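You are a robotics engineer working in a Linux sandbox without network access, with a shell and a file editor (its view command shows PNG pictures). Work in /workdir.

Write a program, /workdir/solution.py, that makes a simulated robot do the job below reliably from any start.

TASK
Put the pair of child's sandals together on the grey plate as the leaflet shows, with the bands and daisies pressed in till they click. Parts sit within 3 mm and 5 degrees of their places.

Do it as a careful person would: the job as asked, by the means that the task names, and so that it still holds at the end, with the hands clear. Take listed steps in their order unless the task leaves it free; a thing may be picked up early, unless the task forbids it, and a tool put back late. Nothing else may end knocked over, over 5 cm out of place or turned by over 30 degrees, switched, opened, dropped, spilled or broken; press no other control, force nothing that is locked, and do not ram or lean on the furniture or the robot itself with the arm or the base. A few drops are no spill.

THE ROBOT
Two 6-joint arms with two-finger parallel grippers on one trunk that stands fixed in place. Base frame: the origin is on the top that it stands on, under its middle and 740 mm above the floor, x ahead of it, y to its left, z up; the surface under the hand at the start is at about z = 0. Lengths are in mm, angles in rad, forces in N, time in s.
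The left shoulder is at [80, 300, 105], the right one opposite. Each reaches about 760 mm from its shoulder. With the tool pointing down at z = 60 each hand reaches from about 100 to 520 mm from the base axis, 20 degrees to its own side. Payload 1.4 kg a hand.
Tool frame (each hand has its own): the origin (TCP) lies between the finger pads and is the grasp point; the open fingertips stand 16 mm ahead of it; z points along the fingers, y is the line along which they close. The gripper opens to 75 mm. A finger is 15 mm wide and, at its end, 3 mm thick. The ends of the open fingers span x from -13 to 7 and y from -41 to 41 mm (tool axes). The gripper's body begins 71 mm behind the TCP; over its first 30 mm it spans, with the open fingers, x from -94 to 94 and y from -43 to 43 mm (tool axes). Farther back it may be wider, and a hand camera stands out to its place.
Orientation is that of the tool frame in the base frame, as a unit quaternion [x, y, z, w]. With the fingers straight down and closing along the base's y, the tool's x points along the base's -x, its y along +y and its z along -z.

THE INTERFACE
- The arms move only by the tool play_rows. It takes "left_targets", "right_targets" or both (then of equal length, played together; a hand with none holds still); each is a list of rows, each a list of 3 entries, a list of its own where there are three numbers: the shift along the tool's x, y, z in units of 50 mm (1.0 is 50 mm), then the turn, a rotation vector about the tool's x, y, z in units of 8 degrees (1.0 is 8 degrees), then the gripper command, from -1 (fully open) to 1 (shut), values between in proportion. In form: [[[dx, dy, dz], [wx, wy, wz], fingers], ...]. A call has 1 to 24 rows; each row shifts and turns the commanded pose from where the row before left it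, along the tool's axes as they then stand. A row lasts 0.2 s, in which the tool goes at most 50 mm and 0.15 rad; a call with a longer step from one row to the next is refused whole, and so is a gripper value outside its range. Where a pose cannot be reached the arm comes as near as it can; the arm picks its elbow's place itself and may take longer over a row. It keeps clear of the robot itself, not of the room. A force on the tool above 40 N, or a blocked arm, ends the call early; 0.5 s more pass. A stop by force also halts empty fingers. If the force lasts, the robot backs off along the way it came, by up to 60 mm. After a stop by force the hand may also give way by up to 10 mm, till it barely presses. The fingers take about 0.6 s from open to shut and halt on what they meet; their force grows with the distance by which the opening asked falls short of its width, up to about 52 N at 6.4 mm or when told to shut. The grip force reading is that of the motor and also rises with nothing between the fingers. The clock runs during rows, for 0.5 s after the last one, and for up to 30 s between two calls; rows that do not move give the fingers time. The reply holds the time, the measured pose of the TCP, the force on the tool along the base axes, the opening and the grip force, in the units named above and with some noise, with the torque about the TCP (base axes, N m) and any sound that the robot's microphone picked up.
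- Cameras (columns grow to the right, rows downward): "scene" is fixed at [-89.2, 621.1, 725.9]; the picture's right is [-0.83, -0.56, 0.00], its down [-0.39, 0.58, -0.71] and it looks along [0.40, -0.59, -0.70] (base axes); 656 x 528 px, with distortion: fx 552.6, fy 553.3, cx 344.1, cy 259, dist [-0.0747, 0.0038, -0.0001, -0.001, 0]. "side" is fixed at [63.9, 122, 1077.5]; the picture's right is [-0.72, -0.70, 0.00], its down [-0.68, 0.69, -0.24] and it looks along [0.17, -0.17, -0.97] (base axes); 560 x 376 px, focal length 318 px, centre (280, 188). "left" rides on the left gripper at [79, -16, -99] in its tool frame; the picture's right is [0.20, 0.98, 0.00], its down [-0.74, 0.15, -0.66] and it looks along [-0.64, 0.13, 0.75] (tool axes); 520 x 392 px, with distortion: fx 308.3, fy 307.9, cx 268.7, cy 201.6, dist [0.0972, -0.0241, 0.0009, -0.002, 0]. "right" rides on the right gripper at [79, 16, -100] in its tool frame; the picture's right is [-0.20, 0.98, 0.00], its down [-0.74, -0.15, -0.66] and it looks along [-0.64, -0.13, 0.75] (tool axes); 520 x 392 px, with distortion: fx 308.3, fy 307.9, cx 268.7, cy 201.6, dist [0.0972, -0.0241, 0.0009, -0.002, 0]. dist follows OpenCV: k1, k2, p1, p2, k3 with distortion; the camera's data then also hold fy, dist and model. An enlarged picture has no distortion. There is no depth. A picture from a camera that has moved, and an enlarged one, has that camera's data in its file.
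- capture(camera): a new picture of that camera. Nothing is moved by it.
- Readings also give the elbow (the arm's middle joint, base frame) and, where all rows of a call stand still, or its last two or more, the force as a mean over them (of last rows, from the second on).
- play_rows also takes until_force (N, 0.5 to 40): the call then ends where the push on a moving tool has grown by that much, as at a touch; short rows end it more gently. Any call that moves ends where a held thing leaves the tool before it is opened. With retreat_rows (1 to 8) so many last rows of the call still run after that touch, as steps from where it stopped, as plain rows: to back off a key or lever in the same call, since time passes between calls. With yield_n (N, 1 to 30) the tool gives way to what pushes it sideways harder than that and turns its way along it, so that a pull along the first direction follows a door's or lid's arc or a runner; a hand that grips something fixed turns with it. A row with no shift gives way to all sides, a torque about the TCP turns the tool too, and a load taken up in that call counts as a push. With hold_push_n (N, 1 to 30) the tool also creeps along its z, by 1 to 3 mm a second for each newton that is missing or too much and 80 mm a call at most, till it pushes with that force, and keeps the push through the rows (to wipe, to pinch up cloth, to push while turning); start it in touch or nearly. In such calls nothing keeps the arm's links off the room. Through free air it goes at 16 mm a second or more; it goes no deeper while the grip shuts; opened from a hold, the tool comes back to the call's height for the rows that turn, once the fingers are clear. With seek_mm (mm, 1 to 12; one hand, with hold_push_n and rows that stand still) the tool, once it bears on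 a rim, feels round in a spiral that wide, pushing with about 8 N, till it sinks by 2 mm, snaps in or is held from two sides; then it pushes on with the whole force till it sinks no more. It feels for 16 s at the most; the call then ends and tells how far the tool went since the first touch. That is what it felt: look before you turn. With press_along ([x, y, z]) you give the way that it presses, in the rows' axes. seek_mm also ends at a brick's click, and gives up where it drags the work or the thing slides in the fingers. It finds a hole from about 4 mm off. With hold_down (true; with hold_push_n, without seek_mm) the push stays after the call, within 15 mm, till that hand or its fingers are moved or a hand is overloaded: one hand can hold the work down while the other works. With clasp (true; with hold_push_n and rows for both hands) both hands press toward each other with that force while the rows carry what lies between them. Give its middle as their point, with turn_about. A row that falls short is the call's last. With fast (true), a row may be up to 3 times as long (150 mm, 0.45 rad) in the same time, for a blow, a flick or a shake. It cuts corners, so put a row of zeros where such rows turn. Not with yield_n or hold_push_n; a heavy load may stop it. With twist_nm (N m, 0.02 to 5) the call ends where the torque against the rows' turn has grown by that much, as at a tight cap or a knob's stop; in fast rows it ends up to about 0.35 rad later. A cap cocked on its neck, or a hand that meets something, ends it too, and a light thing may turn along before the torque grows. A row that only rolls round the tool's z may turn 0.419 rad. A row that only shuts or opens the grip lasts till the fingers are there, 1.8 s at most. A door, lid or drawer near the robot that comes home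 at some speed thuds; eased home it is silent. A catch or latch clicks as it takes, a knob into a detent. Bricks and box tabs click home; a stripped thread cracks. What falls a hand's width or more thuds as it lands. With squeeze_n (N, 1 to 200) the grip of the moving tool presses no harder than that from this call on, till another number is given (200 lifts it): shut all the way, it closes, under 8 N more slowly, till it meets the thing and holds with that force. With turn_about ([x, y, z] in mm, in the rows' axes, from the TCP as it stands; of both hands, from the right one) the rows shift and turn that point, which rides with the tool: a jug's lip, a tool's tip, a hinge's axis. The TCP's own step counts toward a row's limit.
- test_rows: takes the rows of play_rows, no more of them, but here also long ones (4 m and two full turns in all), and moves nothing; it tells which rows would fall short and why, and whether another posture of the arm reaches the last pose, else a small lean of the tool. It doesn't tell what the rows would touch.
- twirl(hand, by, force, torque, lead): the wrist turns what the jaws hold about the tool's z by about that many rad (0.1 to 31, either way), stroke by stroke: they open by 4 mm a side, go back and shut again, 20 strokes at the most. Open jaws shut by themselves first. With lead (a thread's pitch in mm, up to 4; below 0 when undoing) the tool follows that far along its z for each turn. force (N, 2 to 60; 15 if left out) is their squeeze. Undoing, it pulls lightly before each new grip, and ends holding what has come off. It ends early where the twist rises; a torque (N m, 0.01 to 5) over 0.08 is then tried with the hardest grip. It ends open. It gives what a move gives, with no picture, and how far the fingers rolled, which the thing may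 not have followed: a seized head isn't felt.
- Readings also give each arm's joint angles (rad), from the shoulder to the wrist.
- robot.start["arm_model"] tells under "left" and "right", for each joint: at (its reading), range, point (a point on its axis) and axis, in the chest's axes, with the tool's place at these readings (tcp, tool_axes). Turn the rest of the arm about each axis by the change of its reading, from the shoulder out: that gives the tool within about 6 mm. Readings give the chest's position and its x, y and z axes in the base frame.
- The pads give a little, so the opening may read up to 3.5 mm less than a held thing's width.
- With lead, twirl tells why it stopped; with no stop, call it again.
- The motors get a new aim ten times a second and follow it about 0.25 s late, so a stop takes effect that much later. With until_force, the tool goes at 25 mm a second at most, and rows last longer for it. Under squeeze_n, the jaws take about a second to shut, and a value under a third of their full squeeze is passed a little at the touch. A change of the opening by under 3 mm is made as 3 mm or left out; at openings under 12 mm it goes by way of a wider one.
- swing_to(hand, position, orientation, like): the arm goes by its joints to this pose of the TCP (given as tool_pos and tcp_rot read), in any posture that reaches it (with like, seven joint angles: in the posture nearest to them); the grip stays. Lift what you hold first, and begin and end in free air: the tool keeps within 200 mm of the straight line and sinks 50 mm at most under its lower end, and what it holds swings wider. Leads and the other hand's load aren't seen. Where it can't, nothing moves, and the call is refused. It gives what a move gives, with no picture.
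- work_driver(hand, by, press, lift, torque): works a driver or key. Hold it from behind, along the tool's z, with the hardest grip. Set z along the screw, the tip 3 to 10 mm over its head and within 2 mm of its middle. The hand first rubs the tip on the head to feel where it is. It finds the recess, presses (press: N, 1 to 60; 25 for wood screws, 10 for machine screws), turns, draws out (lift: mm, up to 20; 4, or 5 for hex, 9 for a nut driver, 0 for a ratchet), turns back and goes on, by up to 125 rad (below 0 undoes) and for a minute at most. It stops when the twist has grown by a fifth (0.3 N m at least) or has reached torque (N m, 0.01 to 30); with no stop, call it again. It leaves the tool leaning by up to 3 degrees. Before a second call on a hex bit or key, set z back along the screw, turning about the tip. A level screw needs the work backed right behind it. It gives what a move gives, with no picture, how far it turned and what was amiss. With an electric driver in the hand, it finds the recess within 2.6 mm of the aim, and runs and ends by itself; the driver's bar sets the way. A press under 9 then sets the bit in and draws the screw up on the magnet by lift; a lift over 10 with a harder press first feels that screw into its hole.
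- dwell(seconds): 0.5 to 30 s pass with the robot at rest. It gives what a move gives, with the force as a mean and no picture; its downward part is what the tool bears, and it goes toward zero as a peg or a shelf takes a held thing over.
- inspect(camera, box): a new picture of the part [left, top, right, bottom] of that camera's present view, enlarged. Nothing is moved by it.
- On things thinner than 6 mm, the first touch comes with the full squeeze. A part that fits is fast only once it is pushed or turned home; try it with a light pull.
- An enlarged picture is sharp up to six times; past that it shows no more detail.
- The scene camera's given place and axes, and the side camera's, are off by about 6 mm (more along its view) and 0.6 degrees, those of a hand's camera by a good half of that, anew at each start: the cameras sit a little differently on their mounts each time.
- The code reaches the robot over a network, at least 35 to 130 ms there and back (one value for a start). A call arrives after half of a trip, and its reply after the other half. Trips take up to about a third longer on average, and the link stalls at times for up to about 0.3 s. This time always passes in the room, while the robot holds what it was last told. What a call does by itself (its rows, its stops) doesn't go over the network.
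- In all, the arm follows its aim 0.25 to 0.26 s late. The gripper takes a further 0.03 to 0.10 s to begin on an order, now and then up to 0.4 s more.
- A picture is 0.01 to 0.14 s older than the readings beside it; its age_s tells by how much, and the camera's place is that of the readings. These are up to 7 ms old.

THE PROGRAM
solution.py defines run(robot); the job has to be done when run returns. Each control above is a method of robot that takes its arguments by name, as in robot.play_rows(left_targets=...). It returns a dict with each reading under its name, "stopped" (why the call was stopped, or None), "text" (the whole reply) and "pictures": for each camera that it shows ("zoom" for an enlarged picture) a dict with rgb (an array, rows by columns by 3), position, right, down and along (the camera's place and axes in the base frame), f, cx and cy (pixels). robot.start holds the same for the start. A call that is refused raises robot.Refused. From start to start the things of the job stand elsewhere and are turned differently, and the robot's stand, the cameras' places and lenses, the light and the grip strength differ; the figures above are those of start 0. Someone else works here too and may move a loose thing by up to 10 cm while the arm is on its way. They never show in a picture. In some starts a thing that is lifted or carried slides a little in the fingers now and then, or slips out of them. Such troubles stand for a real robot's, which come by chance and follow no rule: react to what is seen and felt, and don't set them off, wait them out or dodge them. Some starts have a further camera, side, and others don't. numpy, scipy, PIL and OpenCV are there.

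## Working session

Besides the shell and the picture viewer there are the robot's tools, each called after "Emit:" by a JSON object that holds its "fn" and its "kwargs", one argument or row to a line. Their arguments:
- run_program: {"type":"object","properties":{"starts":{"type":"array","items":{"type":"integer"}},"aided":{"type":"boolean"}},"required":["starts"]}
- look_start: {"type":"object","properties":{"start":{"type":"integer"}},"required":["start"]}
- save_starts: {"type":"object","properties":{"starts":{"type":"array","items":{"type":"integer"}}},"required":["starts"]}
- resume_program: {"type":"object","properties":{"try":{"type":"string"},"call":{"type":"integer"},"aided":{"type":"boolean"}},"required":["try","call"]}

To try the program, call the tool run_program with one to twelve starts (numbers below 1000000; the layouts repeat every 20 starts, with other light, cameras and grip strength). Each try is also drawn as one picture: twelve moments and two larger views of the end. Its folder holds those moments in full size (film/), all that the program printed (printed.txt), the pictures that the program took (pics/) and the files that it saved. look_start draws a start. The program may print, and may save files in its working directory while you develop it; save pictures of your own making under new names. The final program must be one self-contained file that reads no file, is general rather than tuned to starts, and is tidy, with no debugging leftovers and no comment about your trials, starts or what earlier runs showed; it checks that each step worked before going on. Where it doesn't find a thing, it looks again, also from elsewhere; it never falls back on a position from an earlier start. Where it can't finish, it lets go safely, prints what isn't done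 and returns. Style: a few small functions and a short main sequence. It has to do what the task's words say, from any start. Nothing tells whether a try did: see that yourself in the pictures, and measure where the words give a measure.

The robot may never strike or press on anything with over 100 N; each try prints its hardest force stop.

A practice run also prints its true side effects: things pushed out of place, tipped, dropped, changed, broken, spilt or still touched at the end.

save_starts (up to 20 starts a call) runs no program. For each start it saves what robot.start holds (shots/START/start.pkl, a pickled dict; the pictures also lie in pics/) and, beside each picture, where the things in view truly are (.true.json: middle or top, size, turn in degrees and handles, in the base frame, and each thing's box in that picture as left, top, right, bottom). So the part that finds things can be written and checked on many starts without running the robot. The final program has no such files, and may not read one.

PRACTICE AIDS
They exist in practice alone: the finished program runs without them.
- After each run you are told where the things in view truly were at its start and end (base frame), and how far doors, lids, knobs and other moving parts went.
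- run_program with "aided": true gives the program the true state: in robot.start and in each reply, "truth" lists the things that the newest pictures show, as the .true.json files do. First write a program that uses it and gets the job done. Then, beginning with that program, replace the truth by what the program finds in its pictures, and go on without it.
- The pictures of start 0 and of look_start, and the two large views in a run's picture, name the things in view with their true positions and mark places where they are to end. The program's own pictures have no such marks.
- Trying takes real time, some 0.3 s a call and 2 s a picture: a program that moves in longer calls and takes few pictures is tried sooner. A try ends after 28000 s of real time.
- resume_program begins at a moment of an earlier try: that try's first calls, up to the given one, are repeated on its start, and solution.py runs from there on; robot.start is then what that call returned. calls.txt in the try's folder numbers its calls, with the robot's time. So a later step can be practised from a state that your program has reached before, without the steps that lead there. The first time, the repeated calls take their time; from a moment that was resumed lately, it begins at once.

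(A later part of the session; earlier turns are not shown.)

```bash
cd /workdir; cat src/f_scene.py src/g_survey.py
```

```text
# ---------------------------------------------------------------- what is where

SOLES, BANDS = tuple(THICKNESS), tuple(ARCHES)
ORDER = (*SOLES, *BANDS, 'daisy')
UNSEEN = -1000
TURNED_OVER = shift(z=DAISY_THICKNESS) @ turn('x', np.pi)


class Scene:
    """The bodies whose poses are known."""

    def __init__(self, shapes, bodies):
        self.shapes, self.bodies = shapes, {(body.kind, body.side): body for body in bodies}

    def add(self, kind, side, T):
        self.bodies[kind, side] = Body(kind, side, self.shapes[(kind, side) if side else kind], T)
        return self.bodies[kind, side]

    def others(self, *bodies):
        return [body for body in self.bodies.values() if body not in bodies]

    def covers(self, view, body):
        """The bodies that may hide this one: flat ones that lie higher and small ones that are nearer."""
        def rank(one):
            centre = apply(one.where(view.postures), one.shape.centre)
            return 2000 - length(centre - view.camera()[:3, 3]) if one.kind in COLOURS else centre[2]

        return [one for one in self.others(body) if one.kind not in ('board', 'leaflet') and rank(one) > rank(body) + 1]

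    def watch(self, views, bodies):
        """Each picture with each body in it and the pixels that can show that body."""
        for view in views:
            view.off_paper = view.clear([self.bodies['leaflet', None]], depth=0)
        return [(view, body, view.clear(self.covers(view, body), depth=apply(view.relative(body), body.shape.corners)[:, 2].max()))
                for view in views for body in bodies if view.sees(body)]

    def guesses(self, body, views, near):
        """Poses in which the pictures may show a body, in groups from the nearest place to the farthest."""
        def by_distance(places):
            return sorted(places, key=lambda place: length((place[:2, 3] if place.ndim > 1 else place[:2]) - near[:2]))

        solid = [one for one in self.others(body) if one.kind in SOLES + ('leaflet',)]
        if body.kind in COLOURS:
            alike = [one for one in self.others(body) if one.kind == body.kind]
            colour, areas = COLOURS[body.kind], (100, 800 if body.kind == 'daisy' else 3000)
            for place in by_distance(list(colour_places(views, colour, areas, alike + [self.bodies['leaflet', None]]))[:8]):
                patches = patches_around(views, body, place, alike)
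                poses = likely_poses(patches, body.shape.coloured.cloud, place) if patches else []
                yield poses + [T @ TURNED_OVER for T in poses if body.kind == 'daisy']
        elif body.kind == 'tread':
            matches = match_outline(views, 'white', body.shape.rims[0][1], 18, np.arange(0, 360, 4), solid, 4.)
            yield [T @ shift(z=-THICKNESS['tread']) for _, T in matches[:4]]
        else:
            found = [sighting.body for view in views for sighting in holed_soles(view, self.shapes)]
            yield [one.pose.T for one in found if (one.kind, one.side) == (body.kind, body.side)][:3]

    def best_fit(self, body, views, guesses):
        """Fits a body from each guess in turn; returns the best fit's share and number of agreeing edges, and its pose."""
        known, fits = body.pose, []
        for T in guesses:
            body.pose = Pose(T, spread(10, 15))
            reaches = (5, 3, 2, 1.2) if body.kind in COLOURS else (12, 9, 6, 4, 2.5, 1.5)
            fits.append((*support(track(self.watch(views, [body]), [body.pose], reaches), body), body.pose.T))
        body.pose = known
        if DEBUG: print('      ', body.kind, body.side, [(np.round(f[:2], 2).tolist(), f[2][:3,3].round().tolist()) for f in fits])  #D
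        return max(fits, key=lambda fit: fit[0] * fit[1], default=(0, 0, known.T))

    def find(self, body, views):
        """Searches the pictures for a body, first near where it was, and sets its pose; tells whether it was found."""
        for guesses in self.guesses(body, views, body.pose.T[:3, 3]):
            share, count, T = self.best_fit(body, views, guesses)
            if share > .5 and count > 40:
                body.pose.set(T, FREE)
                return True
        return False


# ---------------------------------------------------------------- the first look round

REST = np.array([0, -.2, 1.9, 1.3, 1.57, 0])
ROUND = np.array([(-.8, -.42, 2.04, 1.34, 1.01, 1.71), (-.63, .34, 1.2, 1.4, 1.02, 1.88), (-.14, -.57, 2.05, 1.37, .88, 1.8),
                  (.27, -.14, 1.67, 1.24, .94, 1.86), (.11, .1, 1.19, 1.41, 1.03, .69), (.6, .6, .95, 1.45, 1.5, 1.8),
                  (.75, .1, 1.6, 1.4, 1.57, .4), (1.25, .1, 1.48, 1.38, 2.27, -1.63), (.97, -.18, 1.85, 1.37, 2.47, -1.76),
                  (-.07, .15, 1.29, 1.16, 2.19, -1.44), (.2, -.26, 1.98, 1.37, 2.25, -1.65), REST])


def look_round(rig, aside=0.):
    """Pictures from high over the work, with colours balanced on the grey fingers."""
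    views = []
    for side in SIDE:
        rig.fingers[side] = 1.
        rig.swing(side, [REST])
    for side in SIDE:
        own = []
        for q in ROUND:
            rig.swing(side, [q + (aside, 0, 0, 0, 0, 0)])
            own.append(rig.look(side))
        grey = np.array([np.median(view.rgb[250:330, 240:300], (0, 1)) for view in own])
        rig.balance[side] = np.median(grey[:, 1:2] / grey, 0).astype(np.float32)
        for view in own:
            view.rgb *= rig.balance[side]
        views += own
    return views


def look_at_fingers(rig, shapes):
    """Enlarged pictures of each hand's fingertips at several openings."""
    watched = []
    for side, opening in itertools.product(SIDE, (15, 45, 75)):
        rig.set_fingers(side, opening)
        tips = [Body('finger', side, shapes[sign], shift(y=sign * .507 * rig.opening(side))) for sign in (1, -1)]
        view = rig.look(side, np.vstack([apply(rig.tool(side) @ tip.pose.T, tip.shape.rims[0][1][:, 0]) for tip in tips]))
        for tip in tips:
            tip.holder = side
            watched.append((view, tip, 1 - grow(view.blind, 3)))
    return watched


def calibrate(rig, shapes, views, fingers):
    """Fits the arms, the cork platforms, the footbeds and the plate to the pictures; returns the bodies that they show."""
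    sightings, soles = [sighting for view in views for sighting in holed_soles(view, shapes)], {}
    for sighting in sightings:
        T, key = sighting.body.pose.T, (sighting.body.kind, sighting.body.side)
        level = shift(*T[:2, 3], RAIL_TOP) @ turn('z', np.arctan2(T[1, 0], T[0, 0]))
        sighting.body = soles.setdefault(key, Body(*key, shapes[key], level, LEVEL))
    unknowns = [unknown for arm in rig.arms.values() for unknown in arm.unknowns()] + plays(views)
    for lenience in (70, 24, 7, 2.5):
        solve(sightings, unknowns + [body.pose for body in soles.values()], lenience)
    matches = [match_outline([view for view in views if view.side == side], 'dark', shapes['plate'].rims[0][1],
                             PLATE_TOP, np.arange(-16, 17, 2))[0] for side in SIDE]
    bodies = [*soles.values(), Body('plate', None, shapes['plate'], max(matches, key=lambda match: match[0])[1], LEVEL)]
    watched = [(view, body, clear) for view in views for clear in [view.clear()] for body in bodies if view.sees(body)]
    sightings = track(watched + fingers, unknowns + [body.pose for body in bodies], (16, 11, 8, 5, 3, 2, 1.2, .8))
    dbg('calibrated', [(body.kind, np.round(support(sightings, body), 2).tolist()) for body in bodies])  #D
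    return [body for body in bodies if support(sightings, body)[0] > .3]


def leaflet_poses(views):
    """Poses that the leaflet may have, the best first, from its lower edge."""
    edge = painted_rim(rectangle(0, 1, -210, 210), 0, 5)
    matches = match_outline(views, 'pale', edge[edge[:, 2, 0] < -.5], 0, np.arange(-9, 10, 1.5))
    return [T @ shift(z=4.5) for _, T in matches if T[0, 3] > 430]


def find_fixtures(rig, shapes):
    """Looks round, if need be again from other places, till it knows the plate, the leaflet and both boards."""
    for aside in (0, .12, -.12):
        views = look_round(rig, aside)
        scene = Scene(shapes, calibrate(rig, shapes, views, look_at_fingers(rig, shapes)))
        for T in leaflet_poses(views)[:1]:
            scene.add('leaflet', None, T)
        for (kind, across), side in itertools.product((('footbed', -100), ('cork', 0)), SIDE):
            if (kind, side) in scene.bodies:
                scene.add('board', side, scene.bodies[kind, side].pose.T @ shift(y=SIDE[side] * across))
        if {('plate', None), ('leaflet', None), ('board', 'left'), ('board', 'right')} <= set(scene.bodies):
            return scene, views
    raise Trouble('the plate, the leaflet or a parts board is nowhere to be seen')


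def survey(rig):
    """Finds what lies on the table; a part that is not seen now is searched for when its turn comes."""
    scene, views = find_fixtures(rig, make_shapes())
    for kind, side in itertools.product(ORDER, SIDE):
        if (kind, side) not in scene.bodies:
            scene.find(scene.add(kind, side, scene.bodies['board', side].pose.T @ shift(170, 0, UNSEEN)), views)
    return scene
```

```bash
cd /workdir; grep -n "checkpoint\|pick \|trouble\|Trouble\|put down\|not done" runs/047_start70/printed.txt | cut -c1-200 | tail -70; cat dev/sv.py
```

```text
2:== checkpoint 87 (0, 'tread', 'left') t=93
3:[88] pick tread left left [-34.    3.2   0.7] 55.7 tilt 5.0 at [272.  56.  14.   3.   4.  42.] skew [0. 0. 0.] cost 0.17
21:== checkpoint 127 (1, 'tread', 'right') t=157
22:[129] pick tread right right [-34.   -3.2   0.7] 55.7 tilt 16.0 at [ 268. -237.   14.    2.  -20. -178.] skew [0. 0. 0.] cost 0.17
28:[145] put down [157.  51.   0.   0.   0. -88.]
30:[151] pick tread right left [-34.   -3.2   0.7] 55.7 tilt 16.0 at [158.  53.   2.   0.   0. -88.] skew [0. 0. 0.] cost 0.17
57:== checkpoint 203 (2, 'cork', 'left') t=237
58:[205] pick cork left left [-34.    3.2   3. ] 55.7 tilt 0.0 at [320. 208.  16.   0.   0.   1.] skew [0. 0. 0.] cost 0.17
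80:== checkpoint 248 (3, 'cork', 'right') t=278
81:[250] pick cork right right [-34.   -3.2   3. ] 55.7 tilt 0.0 at [ 317. -362.   16.    0.    0.    3.] skew [0. 0. 0.] cost 0.17
103:== checkpoint 294 (4, 'footbed', 'left') t=326
104:[296] pick footbed left left [-34.    3.2  -1. ] 55.7 tilt 0.0 at [319. 308.  16.  -0.   0.   0.] skew [0. 0. 0.] cost 0.17
139:== checkpoint 361 (5, 'footbed', 'right') t=384
140:[363] pick footbed right right [-34.   -3.2  -1. ] 55.7 tilt 0.0 at [ 322. -462.   16.   -0.   -0.    3.] skew [0. 0. 0.] cost 0.17
159:== checkpoint 402 (6, 'instep', 'left') t=427
160:[404] pick instep left left [ -0.04 -19.76  38.47] 3.15 tilt 6.0 at [480. 357.  14. -60. -80. -46.] skew [0. 0. 0.] cost 0.55
197:== checkpoint 488 (7, 'instep', 'right') t=536
198:[489] pick instep right right [  0.06 -28.55  20.56] 3.15 tilt 30.0 at [ 535. -463.    9.  123.   -9.  122.] skew [0. 0. 0.] cost 0.55
234:== checkpoint 573 (8, 'middle', 'left') t=636
235:[574] pick middle left left [ 0.   0.  30.8] 16.0 tilt 15.0 at [498. 105.  22.  -0.  -0.   0.] skew [0. 0. 0.] cost 0.4
274:== checkpoint 652 (9, 'middle', 'right') t=709
275:[653] pick middle right right [-0.04 10.52 29.72] 16.0 tilt 18.0 at [ 489. -249.   22.   -0.    0.    3.] skew [0. 0. 0.] cost 0.7155807350727355
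308:== checkpoint 714 (10, 'toe', 'left') t=778
309:[715] pick toe left right [-0.   0.  21.7] 16.0 tilt 15.0 at [ 495. -359.   22.   -2.   -0.  168.] skew [0. 0. 0.] cost 0.4
988:[2197] put down [ 305.  104.   31. -149.  -61.  -79.]
992:clicks 4 troubles 0 errors 0 heard []
from lib import *
import json,re,lib
def survey_views(d):
    n0=min(int(re.findall(r'cp(\d+)',f)[0]) for f in glob.glob(d+'/cp*.pkl'))
    H=fetch(f'{d}/cp{n0}.pkl',None);rig=H.rig;views=[]
    shapes=H.scene.shapes=all_shapes()
    for k,b in H.scene.bodies.items(): b.shape=shapes[k if k[1] else k[0]];b.local=getattr(b,'local',np.eye(4))
    for f in sorted(glob.glob(d+'/pics/*.json'),key=lambda f:int(os.path.basename(f).split('_')[0]))[:34]:
        m=re.search(r'(\d+)_(left|right)\.json',f)
        if not m or int(m[1])==0: continue
        p=json.load(open(f));p['rgb']=cv2.imread(f[:-4]+'png')[...,::-1];h=m[2]
        q=inverse(h,camera_pose(p)@inv(rig.arms[h].given_mount))
        P={s:Posture(rig.arms[s],q if s==h else REST,0.) for s in SIDE}
        views.append(View(p,h,P,rig.balance[h]))
    return H,views[:24]
if __name__=='__main__':
  for pat in sys.argv[1:]:
    for d in sorted(glob.glob('/workdir/runs/'+pat)):
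        try: H,views=survey_views(d)
        except Exception as e: print(d,e);continue
        sc=H.scene;out=[]
        for s in SIDE:
            b=sc.bodies['daisy',s];T=b.pose.T
            f=[sc.best_fit(b,views,[X]) for X in (T,T@TURNED_OVER)]
            out.append(' '.join('up%.1f %.2f/%d'%(x[2][2,2],x[0],x[1]) for x in f))
        print(d[-11:],len(views),' | '.join(out),flush=True)
```

```bash
cd /workdir; cat src/k_job.py src/l_main.py
```

```text
# ---------------------------------------------------------------- the steps of the job

PROUD = {'daisy': 3.7, **dict.fromkeys(BANDS, 5), **dict.fromkeys(SOLES, 2.5)}
BASES = {'tread': 'plate', 'cork': 'tread', 'footbed': 'cork', 'daisy': 'toe', **dict.fromkeys(BANDS, 'footbed')}


class Part:
    """One part on its way into its place."""

    def __init__(self, hands, kind, side):
        self.hands, self.rig, self.scene = hands, hands.rig, hands.scene
        self.body, self.plate = self.scene.bodies[kind, side], self.scene.bodies['plate', None]
        self.base = self.scene.bodies.get((BASES[kind], side), self.plate)
        self.clicks_before, self.shunned, self.plan, self.turned, self.pressed = np.inf, [], None, np.eye(4), 0
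        self.setbacks = 0

    def goal(self):
        kind, side = self.body.kind, self.body.side
        across = peg_places(kind, side).mean(0) if kind in BANDS else (0, SIDE[side] * SOLE_OFFSET * (kind == 'tread'))
        return self.base.where() @ shift(*across, {**THICKNESS, 'toe': SOCKET_TOP, 'plate': 0}[self.base.kind])

    def beneath(self):
        """The bodies of the work by which the part's place is seen."""
        work = [one for one in self.scene.others(self.body) if one.pose is self.plate.pose]
        covered = [(BASES[one.kind], one.side) for one in work if one.kind in SOLES]
        return [one for one in work if (one.kind, one.side) not in covered and (self.body.kind in SOLES or one.side == self.body.side)]

    def miss(self):
        """How far the part's holes or pegs are at the most beside their places, and how far above them."""
        marks = self.body.shape.marks
        off = apply(inv(self.goal() @ self.turned) @ self.hands.pose_of(self.body), marks) - marks
        return length(off[:, :2]).max(), off[:, 2].max()

    def clicked(self):
        return self.body.kind not in SOLES and self.rig.clicks > self.clicks_before

    def is_in(self):
        beside, above = self.miss()
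        return self.clicked() or (beside < 2.8 and -2.5 < above < PROUD[self.body.kind])

    def is_home(self):
        return not self.body.holder and (self.is_in() if self.body.kind in SOLES else self.clicked())

    def hinders(self, part):
        """How much of another part, or of its place, lies under this one."""
        points = apply(np.array([part.body.pose.T, part.goal()]), part.body.shape.cloud)
        return Relief([self.body]).hits(points, FINE).mean()

    def pick(self):
        hands, body, grasps = self.hands, self.body, self.plan.grasps
        side, i, skew = self.plan.pick(self.shunned)
        dbg('pick', body.kind, body.side, side, grasps.places[i], grasps.widths[i], 'tilt', np.degrees(np.arccos(-(body.pose.T @ grasps.poses[i])[2, 2])).round(), 'at', mmdeg(body.pose.T).round(), 'skew', mmdeg(skew)[3:], 'cost', grasps.costs[i])  #D
        self.shunned.append((side, i))
        hands.park(other(side))
        self.rig.set_fingers(side, grasps.openings[i])
        hands.bring(side, body.pose.T @ grasps.poses[i] @ skew @ grasps.back[i])
        if body.kind == 'daisy' and hands.is_turned_over(body, side):
            return
        hands.take(side, body, grasps, i, [side], skew)
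        hands.lift(side, 30)
        hands.look_at(body, [side], sure=spread(4, 8))

    def hand_over(self, j, meeting):
        hands, body, grasps = self.hands, self.body, self.plan.grasps
        giver, taker, opening = body.holder, other(body.holder), grasps.openings[body.grasp]
        dbg('hand over', grasps.places[j], grasps.widths[j], mmdeg(meeting).round())  #D
        hands.park(taker)
        hands.bring(giver, meeting @ inv(body.pose.T))
        self.rig.set_fingers(taker, grasps.openings[j])
        hands.bring(taker, hands.pose_of(body) @ grasps.before[j])
        hands.take(taker, body, grasps, j, [giver, taker])
        hands.let_go(giver, opening)
        hands.look_at(body, [giver, taker], sure=spread(4, 8))

    def put_down(self):
        hands, body, side = self.hands, self.body, self.body.holder
        tool = self.plan.resting_place(side, inv(body.pose.T), body.grasp) @ inv(body.pose.T)
        dbg('put down', mmdeg(tool @ body.pose.T).round())  #D
        hands.park(other(side))
        hands.bring(side, shift(z=35) @ tool)
        self.rig.go(side, shift(z=-5) @ tool, 3, until_force=8)
        hands.let_go(side, self.plan.grasps.openings[body.grasp])
        if body.kind not in SOLES:
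            hands.search(body)

    def tool_at(self, height):
        return self.goal() @ self.turned @ shift(z=height) @ inv(self.body.pose.T)

    def hover(self):
        """Brings the part over its place and the other hand's camera beside it; returns the cameras that see it."""
        hands, body, side, entry = self.hands, self.body, self.body.holder, ENTRY[self.body.kind]
        hands.park(other(side))
        hands.bring(side, self.tool_at(entry + 24))
        points = apply(self.goal() @ self.turned @ shift(z=entry), some(body.shape.cloud, 60))
        low, *later = [hands.arm_at(side, T) for T in (self.tool_at(entry), self.tool_at(0), self.tool_at(0) @ shift(z=-STAND_OFF))]
        distances = 165 + .6 * body.shape.radius, 320
        return [side] + [other(side)] * hands.observe(other(side), points, distances, [hands.eye(side)], [low], later)

    def line_up(self, cameras, heights):
        """Brings the part just over its place in stages, with a look before each."""
        hands, body, entry = self.hands, self.body, ENTRY[self.body.kind]
        for height in heights:
            hands.look_at(body, cameras, self.beneath())
            dbg_miss(self)  #D
            hands.go(body.holder, self.tool_at(entry + height))
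        for _ in range(3):
            if self.miss()[0] > 1:
                dbg_miss(self)  #D
                hands.go(body.holder, self.tool_at(entry + heights[-1]))

    def lower(self, cameras, aside):
        """Lowers the part, at first only so far that it cannot jam; tells whether it went in."""
        body, entry, self.clicks_before = self.body, ENTRY[self.body.kind], self.rig.clicks
        for height, step in [(entry - 6.5, 10)] * (entry > 8) + [(-4, 6)]:
            self.rig.go(body.holder, shift(*aside) @ self.tool_at(height), step, until_force=11)
            dbg('in', self.rig.reply['stopped'] and self.rig.reply['stopped'][:17], self.rig.reply.get('heard'))  #D
            dbg_miss(self)  #D
            if self.clicked():
                return True
            self.hands.look_at(body, cameras, self.beneath())
            dbg_miss(self)  #D
            if height > 0 and self.miss()[1] > height + 3.5:
                return False
        return self.is_in()

    def press(self):
        """Pushes the part down with the fingertips till it clicks: each time harder, and against the way that it leaned."""
        hands, body = self.hands, self.body
        side, touch = self.plan.pressing()
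        way = way_of_giving(side, self.rig.arms[side].angles(shift(*apply(body.pose.T, body.shape.crown)) @ touch))

        def tips_at(height):
            return shift(*apply(body.pose.T, body.shape.crown) + (height * way if height < 5 else height * UP)) @ touch

        hands.park(other(side))
        self.rig.set_fingers(side, PARTED[body.kind], squeeze_n=12)
        hands.bring(side, tips_at(30))
        self.pressed, against = self.pressed + 1, np.zeros(2)
        for force in (20, 22, 25, 28):
            for height in (12, 4):
                hands.look_at(body, [side], self.beneath(), spread(1, 1.5))
                hands.go(side, tips_at(height))
            dbg('over', werr(self.rig.tool(side), tips_at(4)), self.rig.reply[side + '_ft_force'])  #D
            self.rig.go(side, shift(*against) @ tips_at(-26), 1.5, until_force=force)
            against -= .8 * np.clip((self.rig.tool(side) - tips_at(0))[:2, 3], -8, 8)
            dbg('press', side, way, self.rig.opening(side), force, self.rig.reply['stopped'] and self.rig.reply['stopped'][:17], self.rig.reply.get('heard'), werr(self.rig.tool(side), tips_at(0)), self.rig.reply[side + '_ft_force'])  #D
            self.rig.go(side, tips_at(25))
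            if self.clicked():
                break
        hands.look_at(body, [side], self.beneath())
        dbg_miss(self)  #D

    def set_in(self):
        hands, body, side = self.hands, self.body, self.body.holder
        cameras = self.hover()
        for attempt, aside in enumerate([(0, 0), (0, 0), *circle(1.3, 4)]):
            self.line_up(cameras, (9, 3, 3)[attempt > 0:])
            if self.lower(cameras, aside):
                hands.let_go(side, self.plan.grasps.releases[body.grasp])
                hands.look_at(body, cameras, self.beneath())
                dbg_miss(self)  #D
                return
            hands.lift(side, ENTRY[body.kind] + 12 - self.miss()[1])
            if self.plan.nearest_goal(side, inv(body.pose.T), body.grasp) is None:
                return
        self.put_down()

    def advance(self):
        """Takes the next step that the part's state calls for."""
        body = self.body
        self.plan = Planner(self.rig, body, self.goal(), Relief(self.scene.others(body)), self.setbacks)
        if not body.holder:
            ready = body.kind not in SOLES and self.is_in() and self.pressed < 2 * len(self.shunned)
            return self.press() if ready else self.pick()
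        hold = body.holder, inv(body.pose.T), body.grasp
        k = self.plan.nearest_goal(*hold)
        if k is not None:
            self.turned = inv(self.plan.goals[0]) @ self.plan.goals[k]
            return self.set_in()
        step = body.kind not in SOLES and self.plan.handover(*hold)
        return self.hand_over(*step) if step else self.put_down()

    def regain(self):
        """Finds out where the part is after a step has failed."""
        hands, body, side = self.hands, self.body, self.body.holder
        if side:
            self.rig.set_fingers(side, 0)
            if hands.feels(side, self.plan.grasps.widths[body.grasp]):
                return self.find_in_hand()
            hands.let_go(side, 40)
            body.pose.T[2, 3] = UNSEEN
        hands.search(body)

    def find_in_hand(self):
        hands, body, side = self.hands, self.body, self.body.holder
        hands.park(other(side))
        hands.lift(side, np.clip(140 - self.rig.tool(side)[2, 3], 0, 40))
        place = apply(self.rig.tool(side), (0, 0, 15))
        seen = hands.observe(other(side), place + 25 * AROUND, (150, 250), [hands.eye(side)], [hands.arm_at(side, self.rig.tool(side))])
        cameras = [side] + [other(side)] * seen
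        try:
            hands.look_at(body, cameras, sure=spread(6, 12))
        except Trouble:
            self.put_down()

    def assemble(self):
        """Works on the part till it is home."""
        failed, reason, self.clicks_before = 0, 'it would not go home', self.rig.clicks
        for _ in range(36):
            try:
                self.regain() if failed else self.advance()
                failed = 0
            except Exception as error:
                failed, reason, self.setbacks = failed + 1, error, self.setbacks + 1
                dbg_error(error)  #D
                dbg('TROUBLE', error, self.rig.reply.get('heard'))  #D
            if self.is_home() and (self.clicked() or not failed):
                return self.join()
            if failed > 4:
                break
        if self.body.holder:
            with contextlib.suppress(Trouble):
                self.put_down()
        raise Trouble(f'the {self.body.side} {self.body.kind} could not be set in: {reason}')

    def join(self):
        """From now on the part moves with the plate."""
        goal = self.goal()
        off = six(inv(goal) @ self.hands.pose_of(self.body)) * (1, 1, 0, 0, 0, 1) * (self.body.kind in SOLES)
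        self.body.local = inv(self.plate.pose.T) @ goal @ nudge(off)
        self.body.pose, self.body.holder = self.plate.pose, None


def in_order(hands):
    """The parts in the leaflet's order; of a pair, first the one that lies in the other's way."""
    for kind in ORDER:
        first, second = [Part(hands, kind, side) for side in SIDE]
        yield from (first, second) if first.hinders(second) >= second.hinders(first) else (second, first)


def withdraw(hands):
    """Takes both hands away from the work; what one still holds is first lowered till it rests."""
    for side in SIDE:
        with contextlib.suppress(Trouble):
            if hands.load(side):
                hands.rig.go(side, shift(z=-hands.rig.tool(side)[2, 3]) @ hands.rig.tool(side), 4, until_force=8)
                hands.let_go(side, 75)
            hands.park(side)


def run(robot):
    rig, hands, to_do = Rig(robot), None, list(itertools.product(ORDER, SIDE))
    try:
        hands = Hands(rig, survey(rig))
        for part in in_order(hands):
            dbg_part(part)  #D
            part.assemble()
            to_do.remove((part.body.kind, part.body.side))
        print('Both sandals are put together.')
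    except Exception as error:
        dbg_error(error)  #D
        print(f'Stopped: {error}. Not done:', ', '.join(f'{side} {kind}' for kind, side in to_do))
    if hands:
        withdraw(hands)
```

```bash
cd /workdir; cat src/b_shapes.py src/d_find.py
```

```text
# ---------------------------------------------------------------- the shapes of the things (left sandal; x to the toe)

OUTLINE = np.array([
    (104.9, 6.8), (100.4, 15.3), (96, 19.9), (87.8, 26.2), (78.6, 31.4), (70.7, 34.9), (61.4, 37.3), (50.4, 39),
    (35.6, 40.4), (27, 39.9), (14.1, 38.2), (4.1, 36.4), (-7.7, 33.3), (-15.8, 32.3), (-25.7, 32), (-43.7, 30.2),
    (-51.7, 29.5), (-65.6, 29.5), (-76.6, 29.9), (-82.5, 28.8), (-93.5, 25.2), (-98.8, 21.1), (-101.8, 17.8),
    (-104.8, 10.9), (-104.9, -7.9), (-102, -15.6), (-96.2, -21.6), (-89, -25.2), (-77.7, -27.9), (-67.6, -27.8),
    (-58.6, -27.4), (-27.7, -24.1), (-16.7, -23.7), (-8.8, -24.9), (9, -31.5), (23, -36.4), (33.9, -39.4),
    (42.1, -40.1), (54.2, -40.1), (62.2, -39.8), (70.3, -38.5), (77.4, -36.4), (88.4, -31.4), (95.2, -26.9),
    (101.2, -20.9), (104.9, -13.6)])
HOLES = np.array([(-71.1, 1.35), (52.55, -.8), (-6.1, 27.4), (-6.2, -19.1), (33.8, 33.9), (33.55, -32.8),
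                  (68.6, 27.6), (76.3, -31.7)])
PINS = np.array([(-103, 23.6), (-103, -21.8), (93.5, 28.2), (97, -30.8)])
THICKNESS = {'tread': 6.1, 'cork': 14., 'footbed': 5.}
PLATE_TOP, SOLE_OFFSET, RAIL_TOP = 8., 49.1, 16.
ARCHES = {'instep': (2, 28.58, 19.4, 26.4), 'middle': (4, 34.04, 8.8, 22.), 'toe': (6, 29.85, 5.6, 16.1)}
COLOURS = {'instep': 'teal', 'middle': 'yellow', 'toe': 'pink', 'daisy': 'pale'}
BAND_WIDTH, BAND_WALL, PEG_LENGTH, SOCKET_TOP = 16., 3.15, 12., 29.5
PETAL, DAISY_WIDTH, DAISY_THICKNESS, DAISY_PEG = (7.2, 5.35), 23., 6., 6.
FINGER = np.array([(16, 5, -4.5, 1.3, 1.3), (14.5, 6.6, -6.5, 2.1, 2.1), (-4.5, 7.6, -25, 4.95, 7.7),
                   (-30, 8.6, -53, 11.5, 17), (-46, 9.3, -98, 16, 24), (-66, 10, -99, 20, 25)])


def circle(radius, n=16):
    angles = np.arange(n) * 2 * np.pi / n
    return radius * np.c_[np.cos(angles), np.sin(angles)]


def rectangle(x0, x1, y0, y1):
    return np.array([(x1, y1), (x0, y1), (x0, y0), (x1, y0)], float)


def at_height(outline, z):
    return np.c_[outline, np.full(len(outline), z)]


def prism(outline, bottom, top):
    return np.array([at_height(outline, bottom), at_height(outline, top)])


def spindle(centre, profile):
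    return np.array([at_height(circle(radius, 12) + centre, z) for radius, z in profile])


def along(start, end, spacing):
    n = int(np.ceil(length(end - start) / spacing))
    return start + (np.arange(n)[:, None] + .5) / n * (end - start)


def fill(polygon, spacing):
    """Points that cover a flat polygon and its border."""
    border = np.vstack([polygon] + [along(a, b, spacing) for a, b in zip(polygon, np.roll(polygon, -1, 0))])
    first = unit(polygon[1] - polygon[0])
    axes = np.array([first, unit(np.cross(first, np.cross(polygon, np.roll(polygon, -1, 0)).sum(0)))])
    flat = ((polygon - polygon[0]) @ axes.T).astype(np.float32)
    grid = itertools.product(*[np.arange(a + spacing / 2, b, spacing) for a, b in zip(flat.min(0), flat.max(0))])
    inner = [p for p in grid if cv2.pointPolygonTest(flat, p, False) > 0]
    return np.vstack([border, polygon[0] + np.reshape(inner, (-1, 2)) @ axes])


def thin_out(points, spacing):
    return points[np.unique(np.round(points / spacing), axis=0, return_index=True)[1]]


def painted_rim(outline, z, spacing):
    """Edge points of a figure on a level face: place, direction, outward, two faces' normals, way to a twin edge."""
    points, up = at_height(outline, z), np.array([0, 0, 1.])
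    sense = np.sign(cv2.contourArea(outline.astype(np.float32), oriented=True))
    return np.array([(p, unit(b - a), sense * np.cross(unit(b - a), up), up, up * 0, up * 0)
                     for a, b in zip(points, np.roll(points, -1, 0)) for p in along(a, b, spacing)])


def slab_rim(outline, thickness, spacing):
    """The upper and the lower edge of a slab, which can be mistaken for each other."""
    upper, lower = painted_rim(outline, thickness, spacing), painted_rim(outline, 0, spacing)
    upper[:, 5, 2], lower[:, 5, 2], lower[:, 3] = -thickness, thickness, lower[:, 2]
    return np.vstack([upper, lower])


class Shape:
    """A solid made of stacks of rings, with the rims and holes that a camera can find on it and the marks that have to fit."""

    def __init__(self, pieces, spacing, rims=(), holes=(), marks=()):
        self.faces, self.spacing, self.rims, self.holes = [], spacing, list(rims), np.reshape(holes, (-1, 4))
        self.marks = np.array(marks)
        for rings in pieces:
            faces = [rings[0][::-1], rings[-1]]
            faces += [np.array([a[i - 1], a[i], b[i], b[i - 1]]) for a, b in zip(rings, rings[1:]) for i in range(len(a))]
            volume = sum(face[0] @ np.cross(face, np.roll(face, -1, 0)).sum(0) for face in faces)
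            self.faces += [face if volume > 0 else face[::-1] for face in faces]
        self.normals = unit(np.array([np.cross(face, np.roll(face, -1, 0)).sum(0) for face in self.faces]))
        self.corners = np.vstack(self.faces)
        self.ends = np.cumsum([len(face) for face in self.faces])
        self.cloud = thin_out(np.vstack([fill(face, spacing) for face in self.faces]), spacing * .7)
        self.centre, self.crown = self.cloud.mean(0), np.array([0, 0, self.corners[:, 2].max()])
        self.radius = length(self.corners - self.centre).max()

    def edges(self):
        seen, points = {}, []
        for face, normal in zip(self.faces, self.normals):
            for a, b in zip(face, np.roll(face, -1, 0)):
                other = seen.get((tuple(b), tuple(a)))
                seen[tuple(a), tuple(b)] = normal
                if other is not None and other @ normal < .9999:
                    points += [(p, unit(b - a), unit(normal + other), normal, other, p * 0)
                               for p in along(a, b, self.spacing)]
        return np.array(points)


def sole_shape(kind, side):
    outline, holes, top = OUTLINE * (1, SIDE[side]), HOLES * (1, SIDE[side]), THICKNESS[kind]
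    slab = prism(outline, 0, top)
    if kind == 'tread':
        posts = [spindle(hole, [(4, top), (4, 22), (2, 25)]) for hole in holes[:2]]
        return Shape([slab] + posts, 4, [('white', slab_rim(outline, top, 4))], marks=at_height(PINS * (1, SIDE[side]), 0))
    radii = [4.15] * 2 + [2. if kind == 'cork' else 2.7] * 6
    rims = [('bright', slab_rim(outline, top, 4))] if kind == 'footbed' else []
    return Shape([slab], 4, rims, np.c_[at_height(holes, top), radii], at_height(holes[:2], 0))


def peg_places(kind, side):
    """The two pegs of a band in the frame of the sole."""
    first = ARCHES[kind][0]
    return HOLES[first:first + 2] * (1, SIDE[side])


def arch(kind, side, n=25):
    """The middle line of a band's arch and the outward normals along it."""
    _, across, middle, rise = ARCHES[kind]
    span = np.diff(peg_places(kind, side), axis=0)[0]
    angles = np.linspace(-1, 1, n) * np.arccos((2 - middle) / rise)
    y, z = across * np.sin(angles), middle + rise * np.cos(angles)
    normals = unit(np.c_[0 * y, np.sin(angles) / across, np.cos(angles) / rise])
    return np.c_[y * span[0] / span[1], y, z], normals


def band_shape(kind, side):
    line, normals = arch(kind, side)
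    section = rectangle(-1, 1, -1, 1) * (BAND_WIDTH / 2, BAND_WALL / 2)
    pegs = peg_places(kind, side) - peg_places(kind, side).mean(0)
    pieces = [np.array([[p + (u, 0, 0) + v * normal for u, v in section] for p, normal in zip(line, normals)])]
    pieces += [prism(rectangle(-8, 8, -3.7, 3.7) + peg, 0, 2.5) for peg in pegs]
    if kind == 'toe':
        pieces.append(prism(rectangle(-5.9, 5.9, -5.9, 5.9), line[:, 2].max(), SOCKET_TOP))
    leather = Shape(pieces, 2)
    pieces += [spindle(peg, [(.6, -PEG_LENGTH), (2, 3.5 - PEG_LENGTH), (2, 0)]) for peg in pegs]
    shape = Shape(pieces, 2, [(COLOURS[kind], leather.edges())], [(0, 0, SOCKET_TOP, 2)] * (kind == 'toe'), at_height(pegs, -PEG_LENGTH))
    shape.coloured = leather
    return shape


def daisy_shape():
    angles = np.linspace(-1.28, 1.28, 8)[:-1]
    petal = np.c_[PETAL[0] + PETAL[1] * np.cos(angles), PETAL[1] * np.sin(angles)]
    outline = np.vstack([petal @ turn('z', (k + .5) * np.pi / 3)[:2, :2].T for k in range(6)])
    flower = prism(outline, 0, DAISY_THICKNESS)
    eye = spindle((0, 0), [(4.5, DAISY_THICKNESS), (4, DAISY_THICKNESS + 1.5)])
    peg = spindle((0, 0), [(.8, -DAISY_PEG), (2, -3.5), (2, 0)])
    petals, golden = Shape([flower], 2), np.vstack([Shape([eye], 1.5).edges(), Shape([peg], .7).edges()])
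    rims = [('white', slab_rim(outline, DAISY_THICKNESS, 2)), ('plain', petals.edges()), ('golden', golden)]
    shape = Shape([flower, eye, peg], 2, rims, marks=[(0, 0, -DAISY_PEG)])
    shape.coloured = petals
    return shape


def plate_shape():
    slab = prism(rectangle(-117.2, 117.2, -99.1, 99.1), -PLATE_TOP, 0)
    prints = np.vstack([painted_rim((OUTLINE + (0, SOLE_OFFSET)) * (1, s), 0, 4) for s in (1, -1)])
    pins = [spindle((pin + (0, SOLE_OFFSET)) * (1, s), [(3.7, 0), (3.5, 4), (1, 8)]) for pin in PINS for s in (1, -1)]
    shape = Shape([slab] + pins, 4, [('dark', prints), ('grey', Shape([slab], 6).edges())])
    return shape


def board_shape(side):
    """A parts board with its rails and holders, in the frame of the cork platform that lies on it."""
    blocks = [(-108, 192, -154, 156, 8), (120, 133, -56, -43, 21)]
    blocks += [(169, 188, y0, y1, 22) for y0, y1 in ((80, 138), (-30, 41), (-144, -66))]
    blocks += [(x, x + 9, y - half, y + half, RAIL_TOP) for y in (-100, 0, 100) for x, half in ((-74, 16), (41, 25))]
    return Shape([prism(rectangle(*block[:4]) * (1, SIDE[side]), -RAIL_TOP, block[4] - RAIL_TOP) for block in blocks], 4)


def leaflet_shape():
    sheet = apply(turn('y', -60 * DEGREE), prism(rectangle(0, 297, -210, 210), -2, 0))
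    shape = Shape([sheet], 4)
    shape.rims = [('pale', shape.edges()[::3])]
    return shape


def finger_rings(sign, opening=0.):
    """A finger as sections across the tool's z."""
    return np.array([at_height(np.array([(front, thin), (back, thick), (back, 0), (front, 0)]) * (1, sign), z)
                     for z, front, back, thin, thick in FINGER]) + (0, sign * opening * .507, 0)


def finger_shape(sign):
    shape = Shape([finger_rings(sign)[:3]], 1)
    edges = shape.edges()
    shape.rims = [('dark', edges[edges[:, 0, 2] > -3])]
    return shape


def gripper_pieces(side, opening):
    """The corners of the convex pieces of a gripper: the fingers, their guide, the motor and the camera."""
    def box(*ranges):
        return np.array(list(itertools.product(*ranges)), float)

    y = -16 * SIDE[side]
    fingers = [np.vstack(finger_rings(sign, opening)[part]) for sign in (1, -1) for part in ([0, 1, 2], [2, 3], [3, 4, 5])]
    return fingers + [box((-100, 11), (-43, 43), (-63, -92)), box((-100, -8), (-37, 37), (-92, -185)),
                      box((-10, 90), (y - 14, y + 14), (-112, -145)), box((68, 108), (y - 18, y + 18), (-90, -130))]


def make_shapes():
    shapes = {'plate': plate_shape(), 'leaflet': leaflet_shape(), 1: finger_shape(1), -1: finger_shape(-1)}
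    for side in SIDE:
        shapes.update({(kind, side): sole_shape(kind, side) for kind in THICKNESS})
        shapes.update({(kind, side): band_shape(kind, side) for kind in ARCHES})
        shapes.update({('daisy', side): daisy_shape(), ('board', side): board_shape(side)})
    return shapes

# ---------------------------------------------------------------- finding things

class Ground:
    """A picture laid onto a level plane over the work area."""
    CORNER, EXTENT = np.array([40., -660.]), np.array([660, 1360])

    def __init__(self, view, z, step, covers=()):
        self.step = step
        x, y = [np.arange(0, extent, step) + start for start, extent in zip(self.CORNER, self.EXTENT)]
        points = np.stack(np.broadcast_arrays(x[None], y[:, None], z), -1)
        local = apply(inv(view.camera()), points)
        self.uv = view.pixels(local)
        steep = view.camera()[2, 3] - z > .4 * length(local)
        self.seen = (sample(view.clear(covers, 4), self.uv) > 0) & steep & (local[..., 2] > 20)

    def lay(self, image):
        return sample(image, self.uv)

    def cells(self, points):
        return (points - self.CORNER) / self.step

    def places(self, cells):
        return cells * self.step + self.CORNER


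def hole_patterns(view, z=25.):
    """Where dark dots form the pattern of a sole's holes: side, level pose and the dots' pixels."""
    ground = Ground(view, z, 1.)
    dark = ground.lay(view.map('dark'))
    blob = cv2.GaussianBlur(dark, (0, 0), 1.8) - cv2.GaussianBlur(dark, (0, 0), 4.5)
    peaks = (blob == cv2.dilate(blob, np.ones((7, 7)))) & (blob > .22) & (cv2.erode(ground.seen.view(np.uint8), np.ones((9, 9))) > 0)
    cells = np.argwhere(peaks)[:, ::-1].astype(float)
    ring = sample(cv2.GaussianBlur(dark, (0, 0), .8), cells[:, None] + circle(5.5, 12)) if len(cells) else np.zeros((0, 12))
    cells = cells[cv2.GaussianBlur(dark, (0, 0), 1.)[peaks] - np.sort(ring, 1)[:, -3] > .35]
    dots = ground.places(cells) @ (1, 1j)
    while len(dots) >= 5:
        tree, best = cKDTree(np.c_[dots.real, dots.imag]), (0,)
        for side, (i, j) in itertools.product(SIDE, itertools.combinations(range(8), 2)):
            pattern = HOLES @ (1, 1j * SIDE[side])
            factor = (dots[:, None] - dots) / (pattern[i] - pattern[j])
            a, b = np.nonzero(abs(abs(factor) - 1) < .12)
            if len(a) and abs(pattern[i] - pattern[j]) > 55:
                places = dots[a, None] + factor[a, b, None] * (pattern - pattern[i])
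                distance, nearest = tree.query(np.stack([places.real, places.imag], -1))
                scores = np.maximum(1 - (distance / 4) ** 2, 0).sum(1)
                k = scores.argmax()
                if scores[k] > best[0]:
                    best = (scores[k], side, distance[k] < 4, nearest[k], factor[a[k], b[k]], places[k, 0], pattern[0])
        if best[0] < 4.3:
            return
        _, side, hit, nearest, factor, first, first_in_pattern = best
        origin, matched = first - factor * first_in_pattern, dots[nearest[hit]]
        yield (side, shift(origin.real, origin.imag, z) @ turn('z', np.angle(factor)), hit,
               view.project(np.c_[matched.real, matched.imag, np.full(hit.sum(), z)]))
        dots = np.delete(dots, nearest[hit])


def holed_soles(view, shapes):
    """Sightings of the cork platforms and footbeds in a picture, each with a body of its own."""
    for side, T, hit, uv in hole_patterns(view):
        inner = view.project(apply(T, at_height(HOLES[hit] * (1, SIDE[side]) * (1, .6) + (9, 0), 0)))
        red, green, blue = np.median(sample(view.rgb, inner), 0) + 10
        kind = 'cork' if red > 1.5 * blue else 'footbed'
        body = Body(kind, side, shapes[kind, side], T @ shift(z=-THICKNESS[kind]), spread((50, 50, 15), (6, 6, 40)))
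        points = np.repeat(body.shape.holes[hit, :3], 2, 0)
        dots = (points, np.repeat(uv, 2, 0), np.tile(np.eye(2), (len(uv), 1)), np.full(len(points), 8.))
        solve([Sighting(view, body, [dots], 0, 4)], [body.pose], rounds=4)
        sightings = track([(view, body, view.clear())], [body.pose], (5, 2.5))
        share, count = support(sightings, body)
        if share > .55 and count >= 64:
            yield sightings[0]


def match_outline(views, colour, rim, z, yaws, covers=(), step=3.):
    """Level poses at which the pictures' edges run along a flat figure's rim, the best first, with their scores."""
    total, seen = 0, 0
    for view in views:
        ground = Ground(view, z, step, covers)
        level = cv2.GaussianBlur(ground.lay(cv2.GaussianBlur(view.map(colour), (0, 0), 1.)), (0, 0), .8)
        inner = cv2.erode(ground.seen.view(np.uint8), np.ones((5, 5)))
        slope = np.dstack(np.gradient(level)[::-1])
        total, seen = total - slope / (length(slope)[..., None] + .05) * inner[..., None], seen + inner
    field = (total / np.maximum(seen, 1)[..., None]).astype(np.float32)
    half, scores = int(length(rim[:, 0, :2]).max() / step) + 2, []
    for yaw in yaws * DEGREE:
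        R = turn('z', yaw)[:2, :2]
        kernel = np.zeros((2 * half + 1, 2 * half + 1, 2), np.float32)
        column, row = np.round(rim[:, 0, :2] @ R.T / step).astype(int).T + half
        np.add.at(kernel, (row, column), rim[:, 2, :2] @ R.T / len(rim))
        scores.append(sum(cv2.filter2D(field[..., k], -1, kernel[..., k], borderType=cv2.BORDER_CONSTANT) for k in (0, 1)))
    score, yaw = np.max(scores, 0), yaws[np.argmax(scores, 0)] * DEGREE
    peaks = np.argwhere((score == cv2.dilate(score, np.ones((11, 11)))) & (score > .4 * score.max()))
    found = [(score[i, j], shift(*ground.places(np.array([j, i])), z) @ turn('z', yaw[i, j])) for i, j in peaks]
    return sorted(found, key=lambda item: -item[0])


def colour_places(views, colour, areas, covers=()):
    """Places where the rays to a colour's patches meet, those that most pictures agree on first."""
    eyes, rays, owners = np.zeros((0, 3)), np.zeros((0, 3)), []
    for i, view in enumerate(views):
        mask = (view.map(colour) > .5) & (view.clear(covers) > 0)
        _, _, stats, middles = cv2.connectedComponentsWithStats(mask.view(np.uint8))
        eye = view.camera()[:3, 3]
        sizes = stats[:, 4] * (length(view.on_level(middles, 20) - eye).clip(0, 700) / view.focal[0]) ** 2
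        fitting = view.rays(middles[(sizes > areas[0]) & (sizes < areas[1])])
        eyes, rays, owners = np.r_[eyes, np.tile(eye, (len(fitting), 1))], np.r_[rays, fitting], owners + [i] * len(fitting)
    a, b = np.nonzero(np.triu(rays @ rays.T < .98) & np.not_equal.outer(owners, owners))
    normal = np.cross(rays[b], np.cross(rays[a], rays[b]))
    places = eyes[a] + rays[a] * (((eyes[b] - eyes[a]) * normal).sum(1) / (rays[a] * normal).sum(1))[:, None]
    places = places[(length(np.cross(places - eyes[b], rays[b])) < 12) & (abs(places[:, 2] - 35) < 45)]
    near = np.maximum(1 - (length(np.cross(places[:, None] - eyes, rays)) / 16) ** 2, 0)
    while len(places) and near.sum(1).max() > 1.2:
        best = near.sum(1).argmax()
        used = near[best] > 0
        yield meeting_point(eyes[used], rays[used], places[best])
        near[:, used] = 0


def meeting_point(eyes, rays, near):
    across = np.eye(3) - rays[:, :, None] * rays[:, None]
    return np.linalg.solve(across.sum(0) + .01 * np.eye(3), np.einsum('nij,nj->i', across, eyes) + .01 * near)


def some(points, n):
    return points[np.linspace(0, len(points) - 1, n).astype(int)]


class Patch:
    """The pixels of one colour around a place, in one picture."""

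    def __init__(self, view, colour, place, radius, clear):
        self.view, self.clear, self.camera = view, clear, view.camera()
        centre = apply(inv(self.camera), place)
        self.scale = centre[2] / view.focal[0]
        around = cv2.circle(0 * clear, view.pixels(centre).astype(int), int(1.6 * radius / self.scale), 1, -1)
        mask = ((view.map(colour) > .45) & (clear > 0)).view(np.uint8) & around
        _, labels, stats, middles = cv2.connectedComponentsWithStats(grow(mask, 1 / self.scale))
        near = 1 + np.flatnonzero(length(middles[1:] - view.pixels(centre)) * self.scale < 1.1 * radius)
        near = near[stats[near, 4] >= .1 * stats[near, 4].max(initial=0)]
        self.uv = np.argwhere(np.isin(labels, near) & (mask > 0))[:, ::-1].astype(float)

    def pull(self, points, centres, n):
        """For many poses: how badly the points and the pixels match, and the equations that improve it."""
        local = apply(inv(self.camera), points)
        uv, seen = self.view.pixels(local), some(self.uv, n)
        visible = sample(self.clear, uv) > 0
        squares = (uv ** 2).sum(-1)[..., None] - 2 * uv @ seen.T + (seen ** 2).sum(-1)
        partner = squares.argmin(1)[..., None]
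        misses = np.concatenate([uv - seen[squares.argmin(2)], np.take_along_axis(uv, partner, 1) - seen], 1) * self.scale
        local = np.concatenate([local, np.take_along_axis(local, partner, 1)], 1)
        shares = np.c_[visible / points.shape[1], np.full(partner.shape[:2], 1 / n)]
        near = 1 / (1 + (misses ** 2).sum(-1) / 16)
        slope = np.concatenate([np.broadcast_to(np.eye(2), local.shape[:2] + (2, 2)), -(local[..., :2] / local[..., 2:])[..., None]], -1)
        slope = slope @ self.camera[:3, :3].T
        J = np.concatenate([slope, np.cross((apply(self.camera, local) - centres[:, None])[:, :, None], slope)], -1)
        J, weights = J.reshape(len(J), -1, 6), np.repeat(shares * near, 2, 1)[..., None]
        weighted = np.swapaxes(J * weights, 1, 2)
        return (shares * (1 - near)).sum(1), weighted @ J, weighted @ misses.reshape(len(J), -1, 1)


def patches_around(views, body, place, covers):
    """The patches of a body's colour around a place, from the pictures that show most of them."""
    patches = []
    for view in views:
        clear, box = view.clear(covers), place + .6 * body.shape.radius * np.vstack([np.eye(3), -np.eye(3)])
        if apply(inv(view.camera()), place)[2] > 40 and sample(clear, view.project(box)).mean() > .6:
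            patches.append(Patch(view, COLOURS[body.kind], place, body.shape.radius, clear))
    return sorted([patch for patch in patches if len(patch.uv) > 30], key=lambda patch: -len(patch.uv))[:4]


def likely_poses(patches, cloud, near, keep=4):
    """Tries a body every way round against its colour's patches, and returns the poses that match best."""
    rays = np.array([patch.view.rays(patch.uv.mean(0)) for patch in patches])
    centre = meeting_point(np.array([patch.camera[:3, 3] for patch in patches]), rays, near)
    mean = cloud.mean(0)
    rotations = Rotation.random(700, random_state=0)
    centres = np.tile(centre, (len(rotations), 1))
    for left, n in zip((250, 120, 60, 40, 30, 30, 30, 30, 30, 30), (30, 40, 60, 80, 120, 120, 160, 160, 200, 200)):
        points = apply(frame(rotations.as_matrix(), centres), some(cloud, n) - mean)
        cost, H, g = [sum(parts) for parts in zip(*[patch.pull(points, centres, n) for patch in patches])]
        best = np.argsort(cost)[:left]
        change = -1.8 * np.linalg.solve(H + np.diag([.02] * 3 + [2.] * 3), g)[best, :, 0]
        rotations, centres = Rotation.from_rotvec(change[:, 3:]) * rotations[best], centres[best] + change[:, :3]
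    poses = []
    for T in frame(rotations.as_matrix(), centres) @ shift(*-mean):
        if all(cKDTree(apply(other, cloud)).query(apply(T, some(cloud, 60)))[0].max() > 2.5 for other in poses):
            poses.append(T)
    return poses[:keep]
```

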